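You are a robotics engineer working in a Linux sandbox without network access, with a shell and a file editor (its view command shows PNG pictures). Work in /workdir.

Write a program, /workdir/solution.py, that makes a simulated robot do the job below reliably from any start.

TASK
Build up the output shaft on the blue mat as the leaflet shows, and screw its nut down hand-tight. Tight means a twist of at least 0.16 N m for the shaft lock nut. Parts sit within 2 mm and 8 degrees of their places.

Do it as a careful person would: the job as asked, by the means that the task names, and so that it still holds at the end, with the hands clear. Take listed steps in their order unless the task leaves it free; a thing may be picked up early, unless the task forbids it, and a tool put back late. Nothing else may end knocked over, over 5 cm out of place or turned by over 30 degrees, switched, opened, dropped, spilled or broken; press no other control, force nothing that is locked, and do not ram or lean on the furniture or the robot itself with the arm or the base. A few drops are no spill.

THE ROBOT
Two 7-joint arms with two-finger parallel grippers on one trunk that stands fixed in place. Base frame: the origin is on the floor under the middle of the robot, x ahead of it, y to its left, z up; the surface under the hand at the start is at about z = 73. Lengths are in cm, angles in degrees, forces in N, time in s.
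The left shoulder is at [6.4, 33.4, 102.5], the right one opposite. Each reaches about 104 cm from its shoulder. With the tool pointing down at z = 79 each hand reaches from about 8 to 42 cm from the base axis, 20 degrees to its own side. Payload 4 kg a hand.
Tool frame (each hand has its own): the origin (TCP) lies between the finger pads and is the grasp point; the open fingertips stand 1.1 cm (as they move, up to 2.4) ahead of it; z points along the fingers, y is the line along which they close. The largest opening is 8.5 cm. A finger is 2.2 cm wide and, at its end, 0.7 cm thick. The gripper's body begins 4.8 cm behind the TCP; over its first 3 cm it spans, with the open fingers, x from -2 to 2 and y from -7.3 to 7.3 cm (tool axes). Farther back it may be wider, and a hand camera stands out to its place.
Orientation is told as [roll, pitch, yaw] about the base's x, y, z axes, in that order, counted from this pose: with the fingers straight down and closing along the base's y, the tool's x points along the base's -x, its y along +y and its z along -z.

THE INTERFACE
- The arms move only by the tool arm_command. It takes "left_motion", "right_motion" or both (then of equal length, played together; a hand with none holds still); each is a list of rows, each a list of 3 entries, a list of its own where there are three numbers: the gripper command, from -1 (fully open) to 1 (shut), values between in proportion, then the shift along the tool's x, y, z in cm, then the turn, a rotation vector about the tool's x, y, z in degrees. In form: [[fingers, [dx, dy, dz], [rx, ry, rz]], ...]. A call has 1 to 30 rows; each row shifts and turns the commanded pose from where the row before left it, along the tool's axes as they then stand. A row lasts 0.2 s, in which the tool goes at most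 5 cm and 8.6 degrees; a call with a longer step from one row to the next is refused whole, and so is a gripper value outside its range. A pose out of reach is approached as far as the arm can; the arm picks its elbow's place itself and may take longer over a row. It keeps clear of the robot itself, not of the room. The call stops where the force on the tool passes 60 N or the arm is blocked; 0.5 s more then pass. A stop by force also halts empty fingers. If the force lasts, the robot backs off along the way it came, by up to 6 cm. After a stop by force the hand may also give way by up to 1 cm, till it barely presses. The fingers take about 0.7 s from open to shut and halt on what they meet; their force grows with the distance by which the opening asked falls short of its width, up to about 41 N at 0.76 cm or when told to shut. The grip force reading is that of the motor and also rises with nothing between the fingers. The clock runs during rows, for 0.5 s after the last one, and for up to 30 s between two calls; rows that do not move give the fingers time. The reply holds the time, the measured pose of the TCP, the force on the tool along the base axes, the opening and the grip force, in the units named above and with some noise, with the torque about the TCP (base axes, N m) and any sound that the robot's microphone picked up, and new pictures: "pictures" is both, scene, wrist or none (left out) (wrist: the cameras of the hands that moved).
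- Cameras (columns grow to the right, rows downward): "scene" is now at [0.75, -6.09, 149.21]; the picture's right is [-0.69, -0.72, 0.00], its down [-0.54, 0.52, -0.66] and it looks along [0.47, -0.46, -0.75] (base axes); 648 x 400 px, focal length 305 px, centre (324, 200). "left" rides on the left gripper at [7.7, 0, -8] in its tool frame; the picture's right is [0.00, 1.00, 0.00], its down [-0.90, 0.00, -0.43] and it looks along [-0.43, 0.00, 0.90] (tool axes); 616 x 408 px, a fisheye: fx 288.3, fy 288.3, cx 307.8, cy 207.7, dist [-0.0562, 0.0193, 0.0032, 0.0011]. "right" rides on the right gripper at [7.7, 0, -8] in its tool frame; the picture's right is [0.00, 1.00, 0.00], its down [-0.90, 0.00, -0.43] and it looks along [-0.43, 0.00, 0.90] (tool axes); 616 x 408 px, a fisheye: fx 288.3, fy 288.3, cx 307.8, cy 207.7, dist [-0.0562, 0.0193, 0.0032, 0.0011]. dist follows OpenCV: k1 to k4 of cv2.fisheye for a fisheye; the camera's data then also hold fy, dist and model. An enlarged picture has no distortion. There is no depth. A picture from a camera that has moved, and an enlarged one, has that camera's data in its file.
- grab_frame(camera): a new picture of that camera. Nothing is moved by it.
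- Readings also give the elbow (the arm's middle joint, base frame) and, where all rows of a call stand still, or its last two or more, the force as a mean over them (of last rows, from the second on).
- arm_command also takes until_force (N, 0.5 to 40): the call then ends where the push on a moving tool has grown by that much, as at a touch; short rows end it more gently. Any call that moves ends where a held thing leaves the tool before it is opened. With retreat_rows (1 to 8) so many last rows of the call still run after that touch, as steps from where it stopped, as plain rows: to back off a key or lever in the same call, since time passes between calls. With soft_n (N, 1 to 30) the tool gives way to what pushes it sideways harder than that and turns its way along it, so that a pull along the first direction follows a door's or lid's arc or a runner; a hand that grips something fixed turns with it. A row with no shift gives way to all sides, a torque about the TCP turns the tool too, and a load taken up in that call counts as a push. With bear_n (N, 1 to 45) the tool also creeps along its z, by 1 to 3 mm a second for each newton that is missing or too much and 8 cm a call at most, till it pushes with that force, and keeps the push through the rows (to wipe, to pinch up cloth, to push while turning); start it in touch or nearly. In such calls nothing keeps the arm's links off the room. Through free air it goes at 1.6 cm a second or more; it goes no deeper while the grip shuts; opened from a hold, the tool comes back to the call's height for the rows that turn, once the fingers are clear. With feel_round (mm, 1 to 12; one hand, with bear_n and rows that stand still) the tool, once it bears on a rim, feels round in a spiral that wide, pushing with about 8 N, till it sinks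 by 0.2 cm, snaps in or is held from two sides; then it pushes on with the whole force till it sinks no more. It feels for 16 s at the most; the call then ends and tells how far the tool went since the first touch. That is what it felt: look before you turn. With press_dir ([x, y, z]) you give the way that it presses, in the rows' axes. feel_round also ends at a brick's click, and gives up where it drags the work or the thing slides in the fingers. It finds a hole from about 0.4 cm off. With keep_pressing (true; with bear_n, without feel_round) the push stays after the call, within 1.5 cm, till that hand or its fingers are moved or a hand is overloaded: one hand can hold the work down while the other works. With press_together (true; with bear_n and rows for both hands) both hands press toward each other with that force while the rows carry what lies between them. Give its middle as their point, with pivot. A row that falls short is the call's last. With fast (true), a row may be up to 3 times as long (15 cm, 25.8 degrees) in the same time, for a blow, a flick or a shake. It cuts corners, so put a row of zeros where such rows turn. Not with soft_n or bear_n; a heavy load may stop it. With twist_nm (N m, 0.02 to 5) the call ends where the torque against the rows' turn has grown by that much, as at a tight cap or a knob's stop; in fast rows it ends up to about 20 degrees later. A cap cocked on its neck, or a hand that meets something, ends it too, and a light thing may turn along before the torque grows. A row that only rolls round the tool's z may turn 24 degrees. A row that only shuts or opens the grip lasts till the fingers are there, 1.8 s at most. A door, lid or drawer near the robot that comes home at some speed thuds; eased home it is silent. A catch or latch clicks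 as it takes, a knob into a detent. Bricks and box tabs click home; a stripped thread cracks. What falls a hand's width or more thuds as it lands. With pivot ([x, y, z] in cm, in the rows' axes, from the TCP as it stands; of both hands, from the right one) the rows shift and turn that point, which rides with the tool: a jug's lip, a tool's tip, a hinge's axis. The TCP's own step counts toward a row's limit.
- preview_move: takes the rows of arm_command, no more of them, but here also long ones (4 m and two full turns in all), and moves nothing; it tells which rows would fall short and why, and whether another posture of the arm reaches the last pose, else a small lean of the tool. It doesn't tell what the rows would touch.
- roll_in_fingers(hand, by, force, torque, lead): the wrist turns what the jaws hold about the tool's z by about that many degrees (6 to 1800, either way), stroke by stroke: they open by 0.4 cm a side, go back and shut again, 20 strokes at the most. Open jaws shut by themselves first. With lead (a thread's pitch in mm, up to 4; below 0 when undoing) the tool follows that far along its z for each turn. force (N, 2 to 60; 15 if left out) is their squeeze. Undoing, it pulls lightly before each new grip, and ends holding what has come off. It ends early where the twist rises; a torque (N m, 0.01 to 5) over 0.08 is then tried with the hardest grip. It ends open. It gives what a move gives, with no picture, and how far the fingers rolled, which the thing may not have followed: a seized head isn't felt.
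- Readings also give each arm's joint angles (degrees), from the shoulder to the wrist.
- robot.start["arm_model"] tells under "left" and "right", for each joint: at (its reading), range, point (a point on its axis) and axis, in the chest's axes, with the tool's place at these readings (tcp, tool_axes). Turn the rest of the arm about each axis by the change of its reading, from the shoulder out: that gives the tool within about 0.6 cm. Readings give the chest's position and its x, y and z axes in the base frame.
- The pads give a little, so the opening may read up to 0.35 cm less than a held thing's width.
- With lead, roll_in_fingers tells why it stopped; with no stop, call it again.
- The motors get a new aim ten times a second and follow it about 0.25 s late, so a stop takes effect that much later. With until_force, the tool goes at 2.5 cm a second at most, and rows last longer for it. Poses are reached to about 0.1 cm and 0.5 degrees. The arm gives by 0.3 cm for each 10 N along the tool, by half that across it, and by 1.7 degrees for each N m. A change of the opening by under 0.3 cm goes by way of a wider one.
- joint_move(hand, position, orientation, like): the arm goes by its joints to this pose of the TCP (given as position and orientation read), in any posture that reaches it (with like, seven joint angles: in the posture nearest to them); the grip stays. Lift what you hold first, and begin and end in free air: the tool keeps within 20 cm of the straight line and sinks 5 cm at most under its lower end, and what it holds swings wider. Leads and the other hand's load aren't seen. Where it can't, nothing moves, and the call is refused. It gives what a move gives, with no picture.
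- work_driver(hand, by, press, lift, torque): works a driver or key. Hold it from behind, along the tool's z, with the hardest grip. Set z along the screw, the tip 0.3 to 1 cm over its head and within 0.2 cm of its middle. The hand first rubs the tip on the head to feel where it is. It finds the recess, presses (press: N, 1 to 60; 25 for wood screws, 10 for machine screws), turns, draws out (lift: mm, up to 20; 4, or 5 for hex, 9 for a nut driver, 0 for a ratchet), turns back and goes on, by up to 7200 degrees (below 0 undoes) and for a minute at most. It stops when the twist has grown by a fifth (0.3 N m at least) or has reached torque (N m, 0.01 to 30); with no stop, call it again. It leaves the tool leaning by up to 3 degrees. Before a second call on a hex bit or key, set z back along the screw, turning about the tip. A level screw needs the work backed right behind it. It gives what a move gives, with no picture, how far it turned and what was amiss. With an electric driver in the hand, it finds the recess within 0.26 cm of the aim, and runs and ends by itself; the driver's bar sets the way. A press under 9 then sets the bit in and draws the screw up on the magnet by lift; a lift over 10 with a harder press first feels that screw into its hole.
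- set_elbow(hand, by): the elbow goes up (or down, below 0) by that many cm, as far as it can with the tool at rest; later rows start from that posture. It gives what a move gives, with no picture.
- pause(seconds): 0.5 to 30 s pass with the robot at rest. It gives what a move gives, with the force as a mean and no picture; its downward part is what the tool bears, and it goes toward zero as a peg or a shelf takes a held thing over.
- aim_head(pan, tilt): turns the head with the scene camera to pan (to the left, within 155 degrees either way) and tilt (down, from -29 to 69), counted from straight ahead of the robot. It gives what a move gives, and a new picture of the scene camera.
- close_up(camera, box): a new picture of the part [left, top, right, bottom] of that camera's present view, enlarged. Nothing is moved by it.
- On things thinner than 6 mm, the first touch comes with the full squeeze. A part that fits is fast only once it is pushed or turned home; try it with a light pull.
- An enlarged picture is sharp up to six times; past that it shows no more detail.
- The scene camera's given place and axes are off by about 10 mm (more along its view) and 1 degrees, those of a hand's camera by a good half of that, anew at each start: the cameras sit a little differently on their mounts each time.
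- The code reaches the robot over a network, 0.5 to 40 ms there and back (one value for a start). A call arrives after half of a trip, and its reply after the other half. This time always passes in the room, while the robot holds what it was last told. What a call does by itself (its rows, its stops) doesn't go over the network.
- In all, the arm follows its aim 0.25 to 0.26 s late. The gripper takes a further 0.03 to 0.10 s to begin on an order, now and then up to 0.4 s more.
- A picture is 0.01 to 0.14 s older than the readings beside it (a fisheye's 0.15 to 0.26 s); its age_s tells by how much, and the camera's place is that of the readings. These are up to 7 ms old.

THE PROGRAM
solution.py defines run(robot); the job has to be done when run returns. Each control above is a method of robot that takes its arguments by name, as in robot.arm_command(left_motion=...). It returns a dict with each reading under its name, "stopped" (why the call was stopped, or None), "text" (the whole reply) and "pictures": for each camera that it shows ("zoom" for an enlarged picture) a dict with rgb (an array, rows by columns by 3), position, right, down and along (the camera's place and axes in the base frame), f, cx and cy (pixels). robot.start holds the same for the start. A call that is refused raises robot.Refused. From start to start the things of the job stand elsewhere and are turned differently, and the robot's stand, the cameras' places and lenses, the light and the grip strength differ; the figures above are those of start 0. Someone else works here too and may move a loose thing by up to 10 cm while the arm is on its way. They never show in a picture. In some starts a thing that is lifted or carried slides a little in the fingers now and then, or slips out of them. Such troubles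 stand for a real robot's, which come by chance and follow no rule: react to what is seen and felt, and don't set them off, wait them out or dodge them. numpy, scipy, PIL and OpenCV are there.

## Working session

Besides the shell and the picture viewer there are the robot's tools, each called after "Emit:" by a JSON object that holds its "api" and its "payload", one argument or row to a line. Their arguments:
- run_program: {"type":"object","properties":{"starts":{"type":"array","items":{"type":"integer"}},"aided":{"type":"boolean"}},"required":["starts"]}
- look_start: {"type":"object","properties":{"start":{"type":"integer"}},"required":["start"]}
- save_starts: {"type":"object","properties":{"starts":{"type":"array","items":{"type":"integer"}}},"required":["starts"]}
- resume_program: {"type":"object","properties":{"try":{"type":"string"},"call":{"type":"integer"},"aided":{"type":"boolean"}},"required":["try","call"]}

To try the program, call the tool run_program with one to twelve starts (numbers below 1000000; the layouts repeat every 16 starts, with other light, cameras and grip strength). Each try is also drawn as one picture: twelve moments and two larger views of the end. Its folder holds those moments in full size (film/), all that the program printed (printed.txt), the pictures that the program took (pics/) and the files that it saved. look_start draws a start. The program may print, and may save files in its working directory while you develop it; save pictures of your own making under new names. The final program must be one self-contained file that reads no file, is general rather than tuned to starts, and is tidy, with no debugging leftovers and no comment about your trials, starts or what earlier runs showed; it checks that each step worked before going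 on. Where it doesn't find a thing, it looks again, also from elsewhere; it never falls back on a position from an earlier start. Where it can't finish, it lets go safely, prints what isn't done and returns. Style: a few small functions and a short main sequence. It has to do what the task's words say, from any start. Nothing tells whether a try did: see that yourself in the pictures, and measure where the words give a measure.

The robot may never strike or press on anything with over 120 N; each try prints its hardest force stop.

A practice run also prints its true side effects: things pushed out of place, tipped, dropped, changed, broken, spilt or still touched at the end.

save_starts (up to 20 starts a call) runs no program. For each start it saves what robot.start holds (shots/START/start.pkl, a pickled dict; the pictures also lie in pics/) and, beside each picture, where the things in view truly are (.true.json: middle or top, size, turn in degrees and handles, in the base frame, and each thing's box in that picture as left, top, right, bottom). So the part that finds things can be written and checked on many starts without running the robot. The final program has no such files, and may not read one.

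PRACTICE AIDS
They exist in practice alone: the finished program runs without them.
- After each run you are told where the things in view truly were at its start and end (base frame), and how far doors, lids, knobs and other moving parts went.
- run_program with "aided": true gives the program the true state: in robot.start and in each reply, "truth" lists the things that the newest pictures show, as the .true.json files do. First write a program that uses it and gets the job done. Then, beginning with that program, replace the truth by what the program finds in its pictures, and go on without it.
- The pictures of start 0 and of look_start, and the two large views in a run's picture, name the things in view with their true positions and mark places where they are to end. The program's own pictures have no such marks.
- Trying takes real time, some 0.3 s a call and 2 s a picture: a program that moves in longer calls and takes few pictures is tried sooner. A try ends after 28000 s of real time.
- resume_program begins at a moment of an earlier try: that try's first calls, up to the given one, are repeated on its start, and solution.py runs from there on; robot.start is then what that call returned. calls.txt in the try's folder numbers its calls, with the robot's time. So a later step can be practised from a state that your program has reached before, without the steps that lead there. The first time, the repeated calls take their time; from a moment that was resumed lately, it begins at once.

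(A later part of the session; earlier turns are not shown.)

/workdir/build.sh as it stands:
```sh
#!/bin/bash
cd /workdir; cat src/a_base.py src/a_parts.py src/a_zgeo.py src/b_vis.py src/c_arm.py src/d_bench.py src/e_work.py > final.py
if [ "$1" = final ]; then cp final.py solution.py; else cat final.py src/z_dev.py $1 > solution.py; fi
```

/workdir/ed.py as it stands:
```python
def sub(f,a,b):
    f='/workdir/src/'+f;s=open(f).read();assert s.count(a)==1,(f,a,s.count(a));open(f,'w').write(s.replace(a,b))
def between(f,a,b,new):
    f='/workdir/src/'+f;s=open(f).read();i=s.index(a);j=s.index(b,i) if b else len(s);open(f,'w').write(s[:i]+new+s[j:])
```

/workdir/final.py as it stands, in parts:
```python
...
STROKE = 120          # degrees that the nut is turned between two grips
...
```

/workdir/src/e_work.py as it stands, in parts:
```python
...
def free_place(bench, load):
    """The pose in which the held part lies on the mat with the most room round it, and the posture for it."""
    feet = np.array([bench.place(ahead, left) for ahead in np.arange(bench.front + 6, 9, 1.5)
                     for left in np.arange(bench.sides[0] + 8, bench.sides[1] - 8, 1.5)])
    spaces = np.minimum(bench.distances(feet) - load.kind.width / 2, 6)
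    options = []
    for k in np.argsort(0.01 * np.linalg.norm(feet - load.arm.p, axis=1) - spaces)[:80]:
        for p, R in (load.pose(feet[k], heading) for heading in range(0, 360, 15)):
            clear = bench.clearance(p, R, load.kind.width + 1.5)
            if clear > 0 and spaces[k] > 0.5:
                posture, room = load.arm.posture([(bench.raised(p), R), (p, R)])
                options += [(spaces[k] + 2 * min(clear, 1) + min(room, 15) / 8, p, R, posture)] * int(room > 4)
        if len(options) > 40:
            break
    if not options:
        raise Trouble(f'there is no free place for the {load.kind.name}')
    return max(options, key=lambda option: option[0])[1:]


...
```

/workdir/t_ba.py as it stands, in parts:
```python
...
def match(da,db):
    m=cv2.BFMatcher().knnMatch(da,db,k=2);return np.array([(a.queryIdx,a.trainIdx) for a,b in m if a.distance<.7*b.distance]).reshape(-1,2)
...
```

Emit:
{"api": "resume_program", "payload": {
  "try": "031_start1",
  "call": 91
}}

```text
start 1: the program ran to its end; ended at 248 s after 3 calls; force stops 0; side effects: os synchro b is still touched; picture: runs/032_start1/film.png
truly, at the start (base frame, cm): shaft bearing cone middle [64.2, 19.7, 73.8], turned -168.0 degrees; bronze thrust ring middle [70.9, -37.1, 73.4], turned -80.0 degrees; needle cage middle [57.7, 29.6, 74.1], turned 69.0 degrees; red-marked gear middle [56.9, 1.1, 74.1], turned 163.0 degrees; brass synchro ring middle [61.0, -25.9, 73.4], turned 12.0 degrees; dark synchro hub middle [56.4, 17.9, 73.8], turned -160.0 degrees; grooved shift sleeve middle [68.3, -14.3, 73.8], turned 164.0 degrees; needle cage middle [74.5, -24.7, 74.1], turned -87.0 degrees; brass synchro ring middle [76.0, 27.8, 73.4], turned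 -106.0 degrees; blue-marked gear middle [57.8, -8.3, 74.1], turned 30.0 degrees; wide black distance ring middle [75.2, 14.5, 73.4], turned 98.0 degrees; green-marked gear middle [68.4, -22.7, 73.7], turned -3.0 degrees; bright distance collar middle [77.3, -34.1, 73.5], turned -157.0 degrees; yellow-marked gear middle [64.7, 12.0, 73.7], turned 9.0 degrees; white-marked gear middle [66.4, 29.4, 73.7], turned 88.0 degrees; shaft bearing cone middle [76.6, -14.0, 73.8], turned 136.0 degrees
truly, at the end (base frame, cm): shaft bearing cone middle [64.2, 19.7, 73.8], turned -168.0 degrees; bronze thrust ring middle [70.9, -37.1, 73.4], turned -80.0 degrees; needle cage middle [57.7, 29.6, 74.1], turned 69.0 degrees; red-marked gear middle [52.0, 4.9, 74.1], turned 137.0 degrees; brass synchro ring middle [61.0, -25.9, 73.4], turned 12.0 degrees; dark synchro hub middle [56.4, 17.9, 73.8], turned -160.0 degrees; grooved shift sleeve middle [68.3, -14.3, 73.8], turned 164.0 degrees; needle cage middle [74.5, -24.7, 74.1], turned -87.0 degrees; brass synchro ring middle [74.1, 23.7, 106.2], turned 104.0 degrees; blue-marked gear middle [56.2, -7.3, 74.1], turned -120.0 degrees; wide black distance ring middle [75.2, 14.5, 73.4], turned 98.0 degrees; green-marked gear middle [68.4, -22.7, 73.7], turned -3.0 degrees; bright distance collar middle [77.3, -34.1, 73.5], turned -157.0 degrees; yellow-marked gear middle [64.7, 12.0, 73.7], turned 9.0 degrees; white-marked gear middle [66.4, 29.4, 73.7], turned 88.0 degrees; shaft bearing cone middle [56.3, -20.0, 73.8], turned -67.0 degrees
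  REFUSED joint_move it found no way there; nothing moved
   #1 239.4 jointl  p [63.66, 26.87, 110.02] F [-0.1, 0.1, -0.5] T [-0.01, 0.02, 0.0] gap 4.87 q [5, 22, -2, 72, 1, 66, 0]  
   #2 247.8 jointl  p [71.84, 23.69, 106.02] F [-0.6, 0.3, 0.1] T [0.0, -0.01, 0.03] gap 4.87 q [-16, 32, -42, 114, 139, 43, -134]
```

```bash
cd /workdir; grep -v "^$" runs/032_start1/printed.txt | cut -c1-200 | tail -12
```

```text
  REFUSED joint_move it found no way there; nothing moved
   #1 239.4 jointl  p [63.66, 26.87, 110.02] F [-0.1, 0.1, -0.5] T [-0.01, 0.02, 0.0] gap 4.87 q [5, 22, -2, 72, 1, 66, 0]  
   #2 247.8 jointl  p [71.84, 23.69, 106.02] F [-0.6, 0.3, 0.1] T [0.0, -0.01, 0.03] gap 4.87 q [-16, 32, -42, 114, 139, 43, -134]  
```

```bash
cd /workdir && python3 - <<'E'
from ed import *
sub('e_work.py',"np.arange(bench.front + 6, 9, 1.5)","np.arange(bench.front + 7.5, 9, 1.5)")
E
./build.sh
```

```text
(no output)
```

Emit:
{"api": "run_program", "payload": {
  "starts": [7,10,21,31],
  "aided": true
}}

```text
start 7: the program ran to its end; ended at 1088 s after 655 calls; force stops 0; side effects: none; picture: runs/033_start7/film.png
truly, at the start (base frame, cm): shaft bearing cone middle [60.8, 11.2, 73.8], turned -140.0 degrees; bronze thrust ring middle [69.4, -37.2, 73.4], turned -89.0 degrees; needle cage middle [59.8, 22.7, 74.1], turned 51.0 degrees; red-marked gear middle [58.0, 0.1, 74.1], turned 162.0 degrees; brass synchro ring middle [60.3, -22.2, 73.4], turned 34.0 degrees; dark synchro hub middle [69.9, 10.6, 73.8], turned -169.0 degrees; grooved shift sleeve middle [68.2, -13.4, 73.8], turned 157.0 degrees; needle cage middle [83.8, -22.7, 74.1], turned -128.0 degrees; brass synchro ring middle [76.9, 29.1, 73.4], turned -123.0 degrees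; blue-marked gear middle [57.8, -11.8, 74.1], turned 27.0 degrees; wide black distance ring middle [77.6, 18.3, 73.4], turned 68.0 degrees; green-marked gear middle [69.2, -22.8, 73.7], turned 33.0 degrees; bright distance collar middle [76.4, -28.3, 73.5], turned -179.0 degrees; yellow-marked gear middle [53.7, 11.6, 73.7], turned 3.0 degrees; white-marked gear middle [67.0, 28.0, 73.7], turned 61.0 degrees; shaft bearing cone middle [76.5, -14.0, 73.8], turned 110.0 degrees
truly, at the end (base frame, cm): shaft bearing cone middle [69.5, -2.0, 77.8], turned -160.0 degrees; bronze thrust ring middle [69.5, -2.0, 93.7], turned -39.0 degrees; red-marked gear middle [69.6, -2.0, 80.6], turned 177.0 degrees; brass synchro ring middle [69.6, -2.0, 81.3], turned 48.0 degrees; dark synchro hub middle [69.5, -2.0, 82.5], turned -150.0 degrees; grooved shift sleeve middle [69.6, -2.0, 82.5], turned 161.0 degrees; needle cage middle [69.5, -2.0, 84.4], turned -98.0 degrees; brass synchro ring middle [69.4, -2.0, 83.7], turned -153.0 degrees; blue-marked gear middle [69.5, -2.0, 84.4], turned 42.0 degrees; wide black distance ring middle [69.5, -2.0, 85.9], turned 54.0 degrees; green-marked gear middle [69.5, -2.0, 87.0], turned 90.0 degrees; bright distance collar middle [69.5, -2.0, 88.3], turned -148.0 degrees; yellow-marked gear middle [69.5, -2.0, 89.5], turned -30.0 degrees; white-marked gear middle [69.5, -2.0, 90.9], turned 29.0 degrees; shaft bearing cone middle [69.5, -2.0, 92.5], turned 115.0 degrees; shaft lock nut middle [69.5, -2.0, 94.9], turned 85.0 degrees
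-64]  
   #649 1078.3 arm_cl  p [68.85, -2.28, 97.11] F [0.2, -1.2, 0.8] T [-0.06, -0.01, 0.33] gap 3.05 q [48, 52, 21, 48, 10, 67, -64]  
   #650 1079.1 arm_cl  p [68.86, -2.28, 97.11] F [2.1, -1.7, -1.0] T [-0.01, -0.17, 0.26] gap 3.05 q [48, 52, 21, 48, 10, 66, -63]  
   #651 1079.8 arm_cl  p [68.85, -2.27, 97.11] F [2.3, -1.2, 1.1] T [-0.23, -0.06, 0.35] gap 3.05 q [48, 51, 21, 49, 10, 66, -63]  
  STROKE True z 21.23 twist 0.36 foot [ 0.05 -0.05 21.25]
   #653 1082.5 arm_cl  p [68.82, -2.24, 97.09] F [-0.3, 0.5, -0.2] T [-0.02, 0.01, -0.01] gap 4.52 q [48, 51, 21, 50, 10, 65, -63]  
   #654 1083.5 arm_cl  p [68.72, -2.21, 105.97] F [-0.4, -0.2, -2.0] T [0.02, -0.05, 0.04] gap 4.52 q [46, 50, 20, 35, 9, 80, -58]  
   #655 1087.6 jointl  p [39.96, 55.05, 115.03] F [-0.1, 0.4, 0.1] T [0.0, 0.0, 0.01] gap 4.52 q [-32, 12, 2, 73, -1, 94, 4]  
The shaft is built up and its nut is tight.

start 10: the program ran to its end; ended at 709 s after 516 calls; force stops 0; side effects: os cage b is still touched; picture: runs/033_start10/film.png
truly, at the start (base frame, cm): shaft bearing cone middle [64.4, 20.8, 73.8], turned -108.0 degrees; bronze thrust ring middle [69.5, -30.5, 73.4], turned -95.0 degrees; needle cage middle [54.0, 31.4, 74.1], turned 70.0 degrees; red-marked gear middle [57.8, 0.9, 74.1], turned 164.0 degrees; brass synchro ring middle [57.9, -21.1, 73.4], turned 28.0 degrees; dark synchro hub middle [56.7, 19.5, 73.8], turned -162.0 degrees; grooved shift sleeve middle [67.7, -13.7, 73.8], turned 160.0 degrees; needle cage middle [76.4, -25.8, 74.1], turned -91.0 degrees; brass synchro ring middle [76.0, 27.8, 73.4], turned -159.0 degrees; blue-marked gear middle [58.2, -8.3, 74.1], turned 28.0 degrees; wide black distance ring middle [71.7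, 17.1, 73.4], turned 122.0 degrees; green-marked gear middle [67.3, -22.6, 73.7], turned 18.0 degrees; bright distance collar middle [78.9, -35.2, 73.5], turned -150.0 degrees; yellow-marked gear middle [66.0, 9.0, 73.7], turned 22.0 degrees; white-marked gear middle [68.3, 28.5, 73.7], turned 67.0 degrees; shaft bearing cone middle [76.1, -15.5, 73.8], turned 143.0 degrees
truly, at the end (base frame, cm): shaft bearing cone middle [69.5, -2.0, 77.8], turned -139.0 degrees; bronze thrust ring middle [69.5, -30.5, 73.4], turned -95.0 degrees; red-marked gear middle [69.5, -2.0, 80.6], turned 164.0 degrees; dark synchro hub middle [69.5, -2.0, 82.5], turned 151.0 degrees; grooved shift sleeve middle [69.5, -2.0, 82.5], turned 160.0 degrees; needle cage middle [56.6, 15.2, 104.0], turned 170.0 degrees; brass synchro ring middle [76.0, 27.8, 73.4], turned -159.0 degrees; blue-marked gear middle [58.2, -8.3, 74.1], turned 28.0 degrees; wide black distance ring middle [71.7, 17.1, 73.4], turned 122.0 degrees; green-marked gear middle [67.3, -22.6, 73.7], turned 18.0 degrees; bright distance collar middle [78.9, -35.2, 73.5], turned -150.0 degrees; yellow-marked gear middle [66.0, 9.0, 73.7], turned 22.0 degrees; white-marked gear middle [68.3, 28.5, 73.7], turned 67.0 degrees; shaft bearing cone middle [76.1, -15.5, 73.8], turned 143.0 degrees; shaft lock nut middle [75.2, 8.9, 73.6], turned 20.0 degrees; folded blue work t-shirt middle [48.7, 59.1, 75.9], turned -89.0 degrees
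ay there; nothing moved
the right arm finds no way to its aim
FREE [58.51 16.55 74.59] 14.999999999999998 [  49.41   36.42  -16.31   94.28  107.41   51.04 -124.44]
   #451 708.3 arm_cr  p [55.92, 15.34, 105.9] F [1.3, 0.0, 0.4] T [-0.01, -0.01, 0.0] gap 2.2 q [49, 62, -13, 2, 26, 108, 123]  
  REFUSED joint_move it found no way there; nothing moved
  REFUSED joint_move it found no way there; nothing moved
  REFUSED joint_move it found no way there; nothing moved
   #452 709.1 arm_cr  p [55.92, 15.34, 105.9] F [0.4, 0.2, -0.3] T [-0.01, 0.0, 0.01] gap 2.2 q [49, 62, -13, 2, 26, 108, 123]  
  REFUSED joint_move it found no way there; nothing moved
the right arm finds no way to its aim
Not done: needle cage, brass synchro ring, blue-marked gear, black distance ring, green-marked gear, bright distance collar, yellow-marked gear, white-marked gear, bearing cone, bronze thrust ring, lock nut

start 21: the program ran to its end; ended at 1047 s after 609 calls; force stops 0; side effects: none; picture: runs/033_start21/film.png
truly, at the start (base frame, cm): shaft bearing cone middle [64.1, -35.4, 73.8], turned 175.0 degrees; bronze thrust ring middle [22.9, -72.0, 73.4], turned -151.0 degrees; needle cage middle [62.5, -19.2, 74.1], turned 7.0 degrees; red-marked gear middle [54.6, -41.2, 74.1], turned 153.0 degrees; brass synchro ring middle [24.8, -58.7, 73.4], turned -22.0 degrees; dark synchro hub middle [55.6, -25.5, 73.8], turned -179.0 degrees; grooved shift sleeve middle [37.6, -58.1, 73.8], turned 113.0 degrees; needle cage middle [36.6, -72.4, 74.1], turned -136.0 degrees; brass synchro ring middle [74.0, -37.6, 73.4], turned 154.0 degrees; blue-marked gear middle [35.2, -47.2, 74.1], turned -7.0 degrees; wide black distance ring middle [67.7, -41.0, 73.4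], turned 51.0 degrees; green-marked gear middle [30.5, -66.5, 73.7], turned -40.0 degrees; bright distance collar middle [33.3, -82.7, 73.5], turned 124.0 degrees; yellow-marked gear middle [47.4, -31.3, 73.7], turned -15.0 degrees; white-marked gear middle [66.9, -26.3, 73.7], turned 37.0 degrees; shaft bearing cone middle [44.7, -65.1, 73.8], turned 107.0 degrees
truly, at the end (base frame, cm): shaft bearing cone middle [47.8, -50.6, 77.8], turned 130.0 degrees; bronze thrust ring middle [47.8, -50.5, 93.7], turned -86.0 degrees; needle cage middle [47.8, -50.6, 80.6], turned -37.0 degrees; red-marked gear middle [47.8, -50.6, 80.6], turned 144.0 degrees; brass synchro ring middle [47.8, -50.6, 83.7], turned -27.0 degrees; dark synchro hub middle [47.7, -50.5, 82.5], turned 166.0 degrees; grooved shift sleeve middle [47.7, -50.6, 82.5], turned 123.0 degrees; needle cage middle [47.8, -50.6, 84.4], turned -118.0 degrees; blue-marked gear middle [47.8, -50.6, 84.4], turned -33.0 degrees; wide black distance ring middle [47.8, -50.5, 85.9], turned -29.0 degrees; green-marked gear middle [47.8, -50.5, 87.0], turned -15.0 degrees; bright distance collar middle [47.8, -50.5, 88.3], turned 109.0 degrees; yellow-marked gear middle [47.7, -50.5, 89.5], turned -16.0 degrees; shaft bearing cone middle [47.7, -50.5, 92.5], turned 157.0 degrees; bronze thrust ring middle [47.7, -50.5, 79.1], turned 15.0 degrees; shaft lock nut middle [47.7, -50.6, 94.9], turned 25.0 degrees
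, -9]  
   #603 1037.4 arm_cr  p [47.13, -50.1, 97.07] F [0.0, -1.5, 0.6] T [0.05, 0.04, 0.3] gap 3.07 q [35, 11, 59, 124, -5, 22, -10]  
   #604 1038.2 arm_cr  p [47.13, -50.09, 97.07] F [1.1, -1.3, -0.5] T [-0.01, 0.01, 0.33] gap 3.07 q [36, 11, 60, 124, -5, 22, -11]  
   #605 1038.9 arm_cr  p [47.13, -50.09, 97.07] F [-1.2, -1.8, 0.1] T [-0.15, 0.17, 0.56] gap 3.07 q [36, 11, 60, 124, -5, 22, -11]  
  STROKE True z 21.24 twist 0.58 foot [-0.05  0.04 21.25]
   #607 1041.5 arm_cr  p [47.21, -50.06, 97.09] F [-0.1, 0.7, -0.1] T [-0.01, 0.01, 0.0] gap 4.5 q [36, 11, 60, 124, -5, 22, -13]  
   #608 1042.5 arm_cr  p [47.18, -49.85, 105.92] F [0.5, 0.7, 0.7] T [0.0, 0.0, -0.03] gap 4.5 q [56, -2, 71, 113, 20, 41, -34]  
   #609 1047.0 jointr  p [39.97, -55.02, 114.95] F [-0.9, -0.3, -0.7] T [0.0, 0.02, 0.01] gap 4.5 q [-32, 12, 2, 73, 0, 94, 4]  
The shaft is built up and its nut is tight.

start 31: the program ran to its end; ended at 1032 s after 590 calls; force stops 0; side effects: none; picture: runs/033_start31/film.png
truly, at the start (base frame, cm): shaft bearing cone middle [63.0, -36.2, 73.8], turned -177.0 degrees; bronze thrust ring middle [21.3, -73.3, 73.4], turned -153.0 degrees; needle cage middle [60.3, -30.0, 74.1], turned 40.0 degrees; red-marked gear middle [57.3, -41.6, 74.1], turned 140.0 degrees; brass synchro ring middle [25.0, -56.8, 73.4], turned -11.0 degrees; dark synchro hub middle [52.8, -27.6, 73.8], turned 136.0 degrees; grooved shift sleeve middle [34.2, -50.3, 73.8], turned 118.0 degrees; needle cage middle [40.2, -70.2, 74.1], turned -133.0 degrees; brass synchro ring middle [78.6, -36.3, 73.4], turned -172.0 degrees; blue-marked gear middle [39.4, -42.1, 74.1], turned 24.0 degrees; wide black distance ring middle [70.0, -39.7, 73.4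], turned 34.0 degrees; green-marked gear middle [30.3, -63.2, 73.7], turned -52.0 degrees; bright distance collar middle [29.4, -74.6, 73.5], turned 159.0 degrees; yellow-marked gear middle [44.8, -33.3, 73.7], turned -75.0 degrees; white-marked gear middle [67.9, -30.0, 73.7], turned 39.0 degrees; shaft bearing cone middle [40.1, -61.2, 73.8], turned 81.0 degrees
truly, at the end (base frame, cm): shaft bearing cone middle [47.8, -50.5, 92.5], turned 157.0 degrees; bronze thrust ring middle [47.7, -50.5, 93.7], turned -87.0 degrees; needle cage middle [47.8, -50.5, 80.6], turned 9.0 degrees; red-marked gear middle [47.8, -50.5, 80.6], turned 129.0 degrees; brass synchro ring middle [47.8, -50.5, 81.3], turned -1.0 degrees; dark synchro hub middle [47.7, -50.5, 82.5], turned 105.0 degrees; grooved shift sleeve middle [47.7, -50.5, 82.5], turned 118.0 degrees; needle cage middle [47.7, -50.5, 84.4], turned -104.0 degrees; brass synchro ring middle [47.7, -50.5, 83.7], turned 93.0 degrees; blue-marked gear middle [47.7, -50.5, 84.4], turned 17.0 degrees; wide black distance ring middle [47.8, -50.6, 85.9], turned -54.0 degrees; green-marked gear middle [47.7, -50.5, 87.0], turned -15.0 degrees; bright distance collar middle [47.7, -50.5, 88.3], turned -110.0 degrees; yellow-marked gear middle [47.8, -50.5, 89.5], turned -75.0 degrees; white-marked gear middle [47.7, -50.5, 90.9], turned -16.0 degrees; shaft bearing cone middle [47.8, -50.5, 77.8], turned 91.0 degrees
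 33, 63, -109]  
   #583 1019.4 arm_cr  p [47.82, -49.81, 97.17] F [0.6, -1.8, 2.4] T [0.06, 0.03, 0.31] gap 2.99 q [0, 24, 3, 99, 33, 63, -110]  
   #584 1020.1 arm_cr  p [47.82, -49.81, 97.16] F [0.5, -2.6, 2.6] T [0.04, -0.03, 0.37] gap 2.99 q [0, 24, 3, 99, 33, 63, -110]  
   #586 1022.4 arm_cr  p [47.82, -49.81, 97.17] F [0.9, -2.4, 2.3] T [-0.19, 0.09, 0.45] gap 2.99 q [0, 24, 3, 99, 33, 63, -110]  
  STROKE True z 21.26 twist 0.42 foot [ 0.07 -0.04 21.29]
   #588 1025.4 arm_cr  p [47.82, -49.81, 97.16] F [0.5, 0.6, 0.2] T [0.03, 0.0, 0.0] gap 4.46 q [0, 24, 3, 99, 33, 63, -110]  
   #589 1026.5 arm_cr  p [47.73, -49.61, 106.07] F [0.5, 0.4, -0.1] T [0.01, -0.02, -0.01] gap 4.52 q [1, 18, 3, 89, 30, 77, -102]  
   #590 1032.5 jointr  p [39.99, -55.02, 115.0] F [0.1, 0.2, 0.3] T [0.02, 0.0, -0.01] gap 4.52 q [-35, 12, -2, 73, 0, 94, 3]  
The shaft is built up and its nut is tight.
```

```bash
cd /workdir; cat > brief.sh <<'E'
#!/bin/bash
# only the unusual lines of a run, with the part concerned
for r in "$@"; do echo == $r; python3 - runs/$r/printed.txt <<'P'
import sys,re
L=[l.rstrip() for l in open(sys.argv[1]) if l.strip()]
t='';low=0;kind='';last=''
for l in L:
    m=re.match(r'   #(\d+) (\S+)',l)
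    if m: t='#%s %ss'%m.groups();continue
    if l.startswith(('     ','STATE','  END','  FIT','  FELT','BENCH','  STROKE False')): continue
    l=re.sub(r' +',' ',l.replace('np.float64',''))
    if l.startswith(' LOWERED'): low+=1;last=l;continue
    if low>2: print('   %s: %d lowerings%s'%(kind,low,last))
    low=0
    if l.startswith('PICK'): kind=l[5:l.index('[')].strip();continue
    if l.startswith(' HOVER'):
        continue
    if l.startswith(' INSPECT'):
        sh=[float(x) for x in re.search(r'shift \[(.*?)\]',l).group(1).split()];g,dz=map(float,re.search(r'gain (\S+) dz (\S+)',l).groups())
        if max(map(abs,sh))<0.2 and g>0.5 and abs(dz)<0.3: continue
    print(t,kind[:10],'|',l[:190])
P
done
E
chmod +x brief.sh; ./brief.sh 033_start7 033_start10 033_start21 033_start31
```

```text
== 033_start7
#33 64.5s  | SURVEY 18 of 18
#107 170.6s needle cag |  INSPECT [59.67 22.77 76.37] shift [-0.06 0.5 0. ] phase 10.0 gain 0.69 dz -0.22 mid z 77.47 [('needle cage', [59.6, 22.7, 77.5], 54.0, 1)]
#128 205.2s red-marked | the right arm fell short of its aim (stopped in row 3 (right hand): the held thing left the tool; the commanded pose is now the measured one)
#132 214.2s red-marked | SURVEY 15 of 15
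#385 627.0s bright dis |  INSPECT [ 76.54 -28.26 76.95] shift [0.02 0.08 0. ] phase 20.0 gain 0.43 dz 0.39 mid z 77.50 [('bright distance collar', [76.5, -28.3, 77.5], -178.0, 0)]
#431 694.7s white-mark | the right arm fell short of its aim (stopped in row 9 (right hand): the held thing left the tool; the commanded pose is now the measured one)
#435 704.9s white-mark | SURVEY 4 of 4
#517 819.3s lock nut |  INSPECT [77.05 8.86 76.93] shift [0.11 0.02 0. ] phase -13.3 gain 0.93 dz -0.46 mid z 77.58 []
#651 1079.8s lock nut |  STROKE True z 21.23 twist 0.36 foot [ 0.05 -0.05 21.25]
#655 1087.6s lock nut | The shaft is built up and its nut is tight.
== 033_start10
#33 63.5s  | SURVEY 18 of 18
#105 173.2s needle cag | the right arm fell short of its aim (stopped in row 7 (right hand): the held thing left the tool; the commanded pose is now the measured one)
#181 275.0s needle cag | SURVEY 15 of 16
#341 537.8s shift slee | SURVEY 10 of 11
#353 552.3s shift slee | STRAY (array([ 73.83, -20.08, 73. ]), 3.0885095596313477, 3.0628702640533447, (-70.01670455932617)) [('needle cage', [73.7, -20.1, 74.4], 18.0, 90)]
#360 566.0s shift slee | FREE [58.65 16.58 74.66] 14.999999999999998 [ 49.33 36.52 -16.28 94.07 107.42 50.91 -124.32]
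#400 644.5s shift slee | SURVEY 10 of 11
#413 658.9s shift slee | STRAY (array([56.79, 15.26, 73. ]), 2.8934850692749023, 2.75118088722229, (18.434972763061523)) [('needle cage', [56.7, 15.4, 74.4], -164.0, 90)]
#420 675.5s shift slee | FREE [58.51 16.55 74.59] 14.999999999999998 [ 49.41 36.42 -16.31 94.28 107.41 51.04 -124.44]
#421 680.4s shift slee |  REFUSED joint_move it found no way there; nothing moved
#421 680.4s shift slee |  REFUSED joint_move it found no way there; nothing moved
#421 680.4s shift slee |  REFUSED joint_move it found no way there; nothing moved
#422 682.3s shift slee |  REFUSED joint_move it found no way there; nothing moved
#422 682.3s shift slee | the right arm finds no way to its aim
#422 682.3s shift slee | FREE [58.51 16.55 74.59] 14.999999999999998 [ 49.41 36.42 -16.31 94.28 107.41 51.04 -124.44]
#423 683.3s shift slee |  REFUSED joint_move it found no way there; nothing moved
#423 683.3s shift slee |  REFUSED joint_move it found no way there; nothing moved
#423 683.3s shift slee |  REFUSED joint_move it found no way there; nothing moved
#424 684.1s shift slee |  REFUSED joint_move it found no way there; nothing moved
#424 684.1s shift slee | the right arm finds no way to its aim
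#424 684.1s shift slee | FREE [58.51 16.55 74.59] 14.999999999999998 [ 49.41 36.42 -16.31 94.28 107.41 51.04 -124.44]
#425 685.1s shift slee |  REFUSED joint_move it found no way there; nothing moved
#425 685.1s shift slee |  REFUSED joint_move it found no way there; nothing moved
#425 685.1s shift slee |  REFUSED joint_move it found no way there; nothing moved
#426 685.9s shift slee |  REFUSED joint_move it found no way there; nothing moved
#426 685.9s shift slee | the right arm finds no way to its aim
#426 685.9s shift slee | FREE [58.51 16.55 74.59] 14.999999999999998 [ 49.41 36.42 -16.31 94.28 107.41 51.04 -124.44]
#427 686.9s shift slee |  REFUSED joint_move it found no way there; nothing moved
#427 686.9s shift slee |  REFUSED joint_move it found no way there; nothing moved
#427 686.9s shift slee |  REFUSED joint_move it found no way there; nothing moved
#428 687.7s shift slee |  REFUSED joint_move it found no way there; nothing moved
#428 687.7s shift slee | the right arm finds no way to its aim
#428 687.7s shift slee | FREE [58.51 16.55 74.59] 14.999999999999998 [ 49.41 36.42 -16.31 94.28 107.41 51.04 -124.44]
#429 688.7s shift slee |  REFUSED joint_move it found no way there; nothing moved
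#429 688.7s shift slee |  REFUSED joint_move it found no way there; nothing moved
#429 688.7s shift slee |  REFUSED joint_move it found no way there; nothing moved
#430 689.5s shift slee |  REFUSED joint_move it found no way there; nothing moved
#430 689.5s shift slee | the right arm finds no way to its aim
#430 689.5s shift slee | FREE [58.51 16.55 74.59] 14.999999999999998 [ 49.41 36.42 -16.31 94.28 107.41 51.04 -124.44]
#431 690.5s shift slee |  REFUSED joint_move it found no way there; nothing moved
#431 690.5s shift slee |  REFUSED joint_move it found no way there; nothing moved
#431 690.5s shift slee |  REFUSED joint_move it found no way there; nothing moved
#432 691.3s shift slee |  REFUSED joint_move it found no way there; nothing moved
#432 691.3s shift slee | the right arm finds no way to its aim
#432 691.3s shift slee | FREE [58.51 16.55 74.59] 14.999999999999998 [ 49.41 36.42 -16.31 94.28 107.41 51.04 -124.44]
#433 692.3s shift slee |  REFUSED joint_move it found no way there; nothing moved
#433 692.3s shift slee |  REFUSED joint_move it found no way there; nothing moved
#433 692.3s shift slee |  REFUSED joint_move it found no way there; nothing moved
#434 693.1s shift slee |  REFUSED joint_move it found no way there; nothing moved
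#434 693.1s shift slee | the right arm finds no way to its aim
#434 693.1s shift slee | FREE [58.51 16.55 74.59] 14.999999999999998 [ 49.41 36.42 -16.31 94.28 107.41 51.04 -124.44]
#435 694.1s shift slee |  REFUSED joint_move it found no way there; nothing moved
#435 694.1s shift slee |  REFUSED joint_move it found no way there; nothing moved
#435 694.1s shift slee |  REFUSED joint_move it found no way there; nothing moved
#436 694.9s shift slee |  REFUSED joint_move it found no way there; nothing moved
#436 694.9s shift slee | the right arm finds no way to its aim
#436 694.9s shift slee | FREE [58.51 16.55 74.59] 14.999999999999998 [ 49.41 36.42 -16.31 94.28 107.41 51.04 -124.44]
#437 695.9s shift slee |  REFUSED joint_move it found no way there; nothing moved
#437 695.9s shift slee |  REFUSED joint_move it found no way there; nothing moved
#437 695.9s shift slee |  REFUSED joint_move it found no way there; nothing moved
#438 696.7s shift slee |  REFUSED joint_move it found no way there; nothing moved
#438 696.7s shift slee | the right arm finds no way to its aim
#438 696.7s shift slee | FREE [58.51 16.55 74.59] 14.999999999999998 [ 49.41 36.42 -16.31 94.28 107.41 51.04 -124.44]
#439 697.6s shift slee |  REFUSED joint_move it found no way there; nothing moved
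#439 697.6s shift slee |  REFUSED joint_move it found no way there; nothing moved
#439 697.6s shift slee |  REFUSED joint_move it found no way there; nothing moved
#440 698.4s shift slee |  REFUSED joint_move it found no way there; nothing moved
#440 698.4s shift slee | the right arm finds no way to its aim
#440 698.4s shift slee | FREE [58.51 16.55 74.59] 14.999999999999998 [ 49.41 36.42 -16.31 94.28 107.41 51.04 -124.44]
#441 699.4s shift slee |  REFUSED joint_move it found no way there; nothing moved
#441 699.4s shift slee |  REFUSED joint_move it found no way there; nothing moved
#441 699.4s shift slee |  REFUSED joint_move it found no way there; nothing moved
#442 700.3s shift slee |  REFUSED joint_move it found no way there; nothing moved
#442 700.3s shift slee | the right arm finds no way to its aim
#442 700.3s shift slee | FREE [58.51 16.55 74.59] 14.999999999999998 [ 49.41 36.42 -16.31 94.28 107.41 51.04 -124.44]
#443 701.2s shift slee |  REFUSED joint_move it found no way there; nothing moved
#443 701.2s shift slee |  REFUSED joint_move it found no way there; nothing moved
#443 701.2s shift slee |  REFUSED joint_move it found no way there; nothing moved
#444 702.0s shift slee |  REFUSED joint_move it found no way there; nothing moved
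#444 702.0s shift slee | the right arm finds no way to its aim
#444 702.0s shift slee | FREE [58.51 16.55 74.59] 14.999999999999998 [ 49.41 36.42 -16.31 94.28 107.41 51.04 -124.44]
#445 703.0s shift slee |  REFUSED joint_move it found no way there; nothing moved
#445 703.0s shift slee |  REFUSED joint_move it found no way there; nothing moved
#445 703.0s shift slee |  REFUSED joint_move it found no way there; nothing moved
#446 703.8s shift slee |  REFUSED joint_move it found no way there; nothing moved
#446 703.8s shift slee | the right arm finds no way to its aim
#446 703.8s shift slee | FREE [58.51 16.55 74.59] 14.999999999999998 [ 49.41 36.42 -16.31 94.28 107.41 51.04 -124.44]
#447 704.7s shift slee |  REFUSED joint_move it found no way there; nothing moved
#447 704.7s shift slee |  REFUSED joint_move it found no way there; nothing moved
#447 704.7s shift slee |  REFUSED joint_move it found no way there; nothing moved
#448 705.6s shift slee |  REFUSED joint_move it found no way there; nothing moved
#448 705.6s shift slee | the right arm finds no way to its aim
#448 705.6s shift slee | FREE [58.51 16.55 74.59] 14.999999999999998 [ 49.41 36.42 -16.31 94.28 107.41 51.04 -124.44]
#449 706.5s shift slee |  REFUSED joint_move it found no way there; nothing moved
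#449 706.5s shift slee |  REFUSED joint_move it found no way there; nothing moved
#449 706.5s shift slee |  REFUSED joint_move it found no way there; nothing moved
#450 707.3s shift slee |  REFUSED joint_move it found no way there; nothing moved
#450 707.3s shift slee | the right arm finds no way to its aim
#450 707.3s shift slee | FREE [58.51 16.55 74.59] 14.999999999999998 [ 49.41 36.42 -16.31 94.28 107.41 51.04 -124.44]
#451 708.3s shift slee |  REFUSED joint_move it found no way there; nothing moved
#451 708.3s shift slee |  REFUSED joint_move it found no way there; nothing moved
#451 708.3s shift slee |  REFUSED joint_move it found no way there; nothing moved
#452 709.1s shift slee |  REFUSED joint_move it found no way there; nothing moved
#452 709.1s shift slee | the right arm finds no way to its aim
#452 709.1s shift slee | Not done: needle cage, brass synchro ring, blue-marked gear, black distance ring, green-marked gear, bright distance collar, yellow-marked gear, white-marked gear, bearing cone, bronze thrus
== 033_start21
#33 62.0s  | SURVEY 18 of 18
   blue-marked gear: 4 lowerings LOWERED [ 0.04 -0.07 10.32]
#287 468.4s black dist |  INSPECT [ 67.76 -41.05 77.07] shift [0. 0. 0.] phase -20.0 gain 0.90 dz -0.39 mid z 77.47 [('wide black distance ring', [67.8, -41.0, 77.5], 51.0, 0)]
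#287 468.4s black dist | the black distance ring sits badly in the fingers
#287 468.4s black dist | FREE [ 64.33 -37.19 75.34] -75.00000000000003 [ 21.42 38.79 -0. 72.69 55.13 82.83 -111.25]
#296 494.5s black dist | SURVEY 8 of 8
   green-marked gear: 3 lowerings LOWERED [ 0. -0.01 13.36]
#476 793.3s lock nut |  INSPECT [ 47.84 -50.63 96.89] shift [ 0.1 -0.03 0. ] phase -5.0 gain 1.23 dz 0.42 mid z 97.54 []
#605 1038.9s lock nut |  STROKE True z 21.24 twist 0.58 foot [-0.05 0.04 21.25]
#609 1047.0s lock nut | The shaft is built up and its nut is tight.
== 033_start31
#33 61.8s  | SURVEY 18 of 18
   blue-marked gear: 6 lowerings LOWERED [-0.1 0.05 10.3 ]
#454 768.7s lock nut | the nut does not sit on the thread
#461 780.6s lock nut | FEEL lock nut 21.2 [ 0. 0. 22.11]
#586 1022.4s lock nut |  STROKE True z 21.26 twist 0.42 foot [ 0.07 -0.04 21.29]
#590 1032.5s lock nut | The shaft is built up and its nut is tight.
```

```bash
cd /workdir && grep -E "^   #(41[4-9]|42[012]) " runs/033_start10/printed.txt | cut -c1-170; grep -A12 "PICK lock nut" runs/033_start31/printed.txt | cut -c1-170 | tail -4;  grep -B9 -A3 "does not sit" runs/033_start31/printed.txt | cut -c1-170; for r in 029_start2 029_start6 033_start7 033_start21; do grep -B2 -m1 "STROKE" runs/$r/printed.txt | head -1;  grep -B3 -m1 "STROKE" runs/$r/printed.txt | head -1| cut -c1-200; done; sed -i 's/^    if l.startswith(.PICK.): kind/    if l.startswith(" REFUSED"): continue\n&/' brief.sh; sed -i 's/^P$/P/; s/^done$/done | uniq -f2 | head -${N:-70}/' brief.sh
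```

```text
   #416 668.4 jointr  p [55.97, 15.39, 106.01] F [-0.6, -1.0, -0.5] T [0.01, -0.01, 0.0] gap 8.48 q [61, 44, -1, 56, 46, 72, 95]  
   #417 670.2 arm_cr  p [55.9, 15.42, 82.22] F [0.0, -1.3, 0.3] T [0.01, 0.01, -0.02] gap 4.7 q [64, 59, 6, 72, 54, 50, 70]  
   #418 673.4 arm_cr {'until_force': 6} p [55.98, 15.48, 75.75] F [0.2, 0.2, 0.0] T [-0.03, 0.03, -0.02] gap 4.7 q [65, 65, 7, 71, 56, 46, 64]  
   #419 674.1 jointr  p [55.88, 15.45, 75.67] F [-0.2, -0.2, 0.1] T [0.01, 0.03, -0.04] gap 4.7 q [65, 65, 7, 71, 56, 46, 64]  
   #420 675.5 arm_cr  p [55.88, 15.44, 75.66] F [-0.3, 0.5, -0.2] T [0.0, 0.0, 0.01] gap 2.24 q [65, 65, 7, 71, 56, 46, 64]  
   #421 680.4 arm_cr  p [56.03, 15.5, 105.99] F [-0.8, 0.3, -0.6] T [-0.03, 0.03, 0.01] gap 2.2 q [61, 44, -2, 55, 47, 72, 95]  
   #422 682.3 arm_cr  p [55.92, 15.35, 105.91] F [0.3, -0.9, -1.1] T [0.02, 0.01, 0.02] gap 2.2 q [49, 62, -13, 2, 26, 108, 123]  ['right hand out of reach, approached as
   #445 752.1 arm_cr  p [63.08, -45.02, 79.8] F [-0.8, -0.4, -1.3] T [0.0, 0.01, 0.0] gap 3.01 q [8, 51, 8, 85, 34, 46, -108]  
   #446 752.9 jointr  p [63.07, -45.04, 79.79] F [-0.4, 0.5, -0.1] T [0.03, 0.01, 0.01] gap 3.01 q [9, 51, 9, 85, 33, 46, -107]  
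  INSPECT [ 63.12 -45.68  77.01] shift [-0.08  0.02  0.  ] phase 9.1 gain 1.18 dz -0.19 mid z 77.66 []
   #448 757.1 arm_cr  p [63.02, -45.03, 105.99] F [-0.4, -0.3, -0.8] T [-0.01, 0.02, -0.04] gap 3.01 q [6, 34, 6, 65, 27, 78, -87]  
  INSPECT [ 63.12 -45.68  77.01] shift [-0.08  0.02  0.  ] phase 9.1 gain 1.18 dz -0.19 mid z 77.66 []
   #448 757.1 arm_cr  p [63.02, -45.03, 105.99] F [-0.4, -0.3, -0.8] T [-0.01, 0.02, -0.04] gap 3.01 q [6, 34, 6, 65, 27, 78, -87]  
   #449 764.1 jointr  p [47.24, -50.13, 105.98] F [-0.1, -0.2, -1.5] T [-0.02, 0.05, -0.01] gap 3.01 q [63, 25, 108, 113, -36, 48, 23]  
   #450 765.1 arm_cr  p [47.01, -50.04, 100.17] F [0.6, 0.0, -0.9] T [0.0, 0.0, -0.03] gap 3.01 q [56, 24, 97, 121, -42, 37, 28]  
   #451 766.0 jointr  p [47.26, -50.09, 99.53] F [0.5, 0.0, -0.7] T [0.0, 0.01, 0.03] gap 3.01 q [55, 24, 94, 121, -41, 35, 27]  
  INSPECT [ 47.74 -50.49  96.75] shift [0.   0.02 0.  ] phase -5.3 gain 1.09 dz -0.15 mid z 97.40 []
   #453 767.0 jointr  p [47.26, -50.12, 98.93] F [0.3, -0.2, 0.0] T [-0.02, -0.03, 0.0] gap 3.01 q [54, 22, 91, 122, -39, 32, 25]  
   #454 768.7 arm_cr {'until_force': 4} p [47.23, -50.12, 98.29] F [-0.4, 0.8, -0.2] T [0.03, 0.04, -0.01] gap 3.01 q [52, 22, 89, 123, -40, 31, 26] stopped in row 6 (rig
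  LOWERED [-0.   -0.02 22.51]
the nut does not sit on the thread
   #455 769.8 arm_cr  p [47.23, -50.12, 98.29] F [0.3, 1.8, 0.2] T [-0.03, 0.0, -0.04] gap 4.19 q [52, 22, 89, 123, -40, 31, 26]  
   #456 770.7 arm_cr  p [47.23, -50.26, 105.99] F [-0.3, 0.3, 0.3] T [0.06, 0.02, -0.02] gap 4.19 q [64, 22, 106, 113, -31, 46, 18]  
   #457 775.6 jointr  p [47.48, -50.69, 105.99] F [-0.5, 0.4, 0.4] T [0.01, 0.04, 0.04] gap 4.19 q [23, 24, 88, 104, -56, 79, 99]  
  LOWERED [-0.    0.02 22.34]
   #702 1150.2 arm_cr {'until_force': 4} p [46.97, -50.71, 98.21] F [-1.6, 0.7, -0.4] T [-0.01, -0.14, -0.02] gap 2.99 q [-94, 31, -78, 115, 25, 34, 16] stopped in row 7 (right hand): the force on the
  LOWERED [-0.04 -0.   22.15]
   #551 920.8 arm_cl {'until_force': 4} p [68.81, -2.33, 97.92] F [0.3, 0.4, 0.0] T [0.0, 0.05, 0.01] gap 3.01 q [41, 52, 2, 45, 27, 72, -71] stopped in row 8 (left hand): the force on the tool change
  LOWERED [ 0.06 -0.06 22.13]
   #525 835.6 arm_cl {'until_force': 4} p [68.87, -2.31, 97.99] F [-0.3, -0.4, 1.6] T [0.0, -0.02, 0.0] gap 3.01 q [42, 52, 3, 45, 26, 71, -71] stopped in row 10 (left hand): the force on the tool cha
  LOWERED [-0.04  0.04 22.14]
   #479 796.5 arm_cr {'until_force': 4} p [47.12, -50.12, 97.96] F [0.8, 0.4, -0.1] T [0.04, 0.0, 0.0] gap 2.99 q [52, 22, 88, 123, -41, 30, 27] stopped in row 8 (right hand): the force on the tool ch
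```

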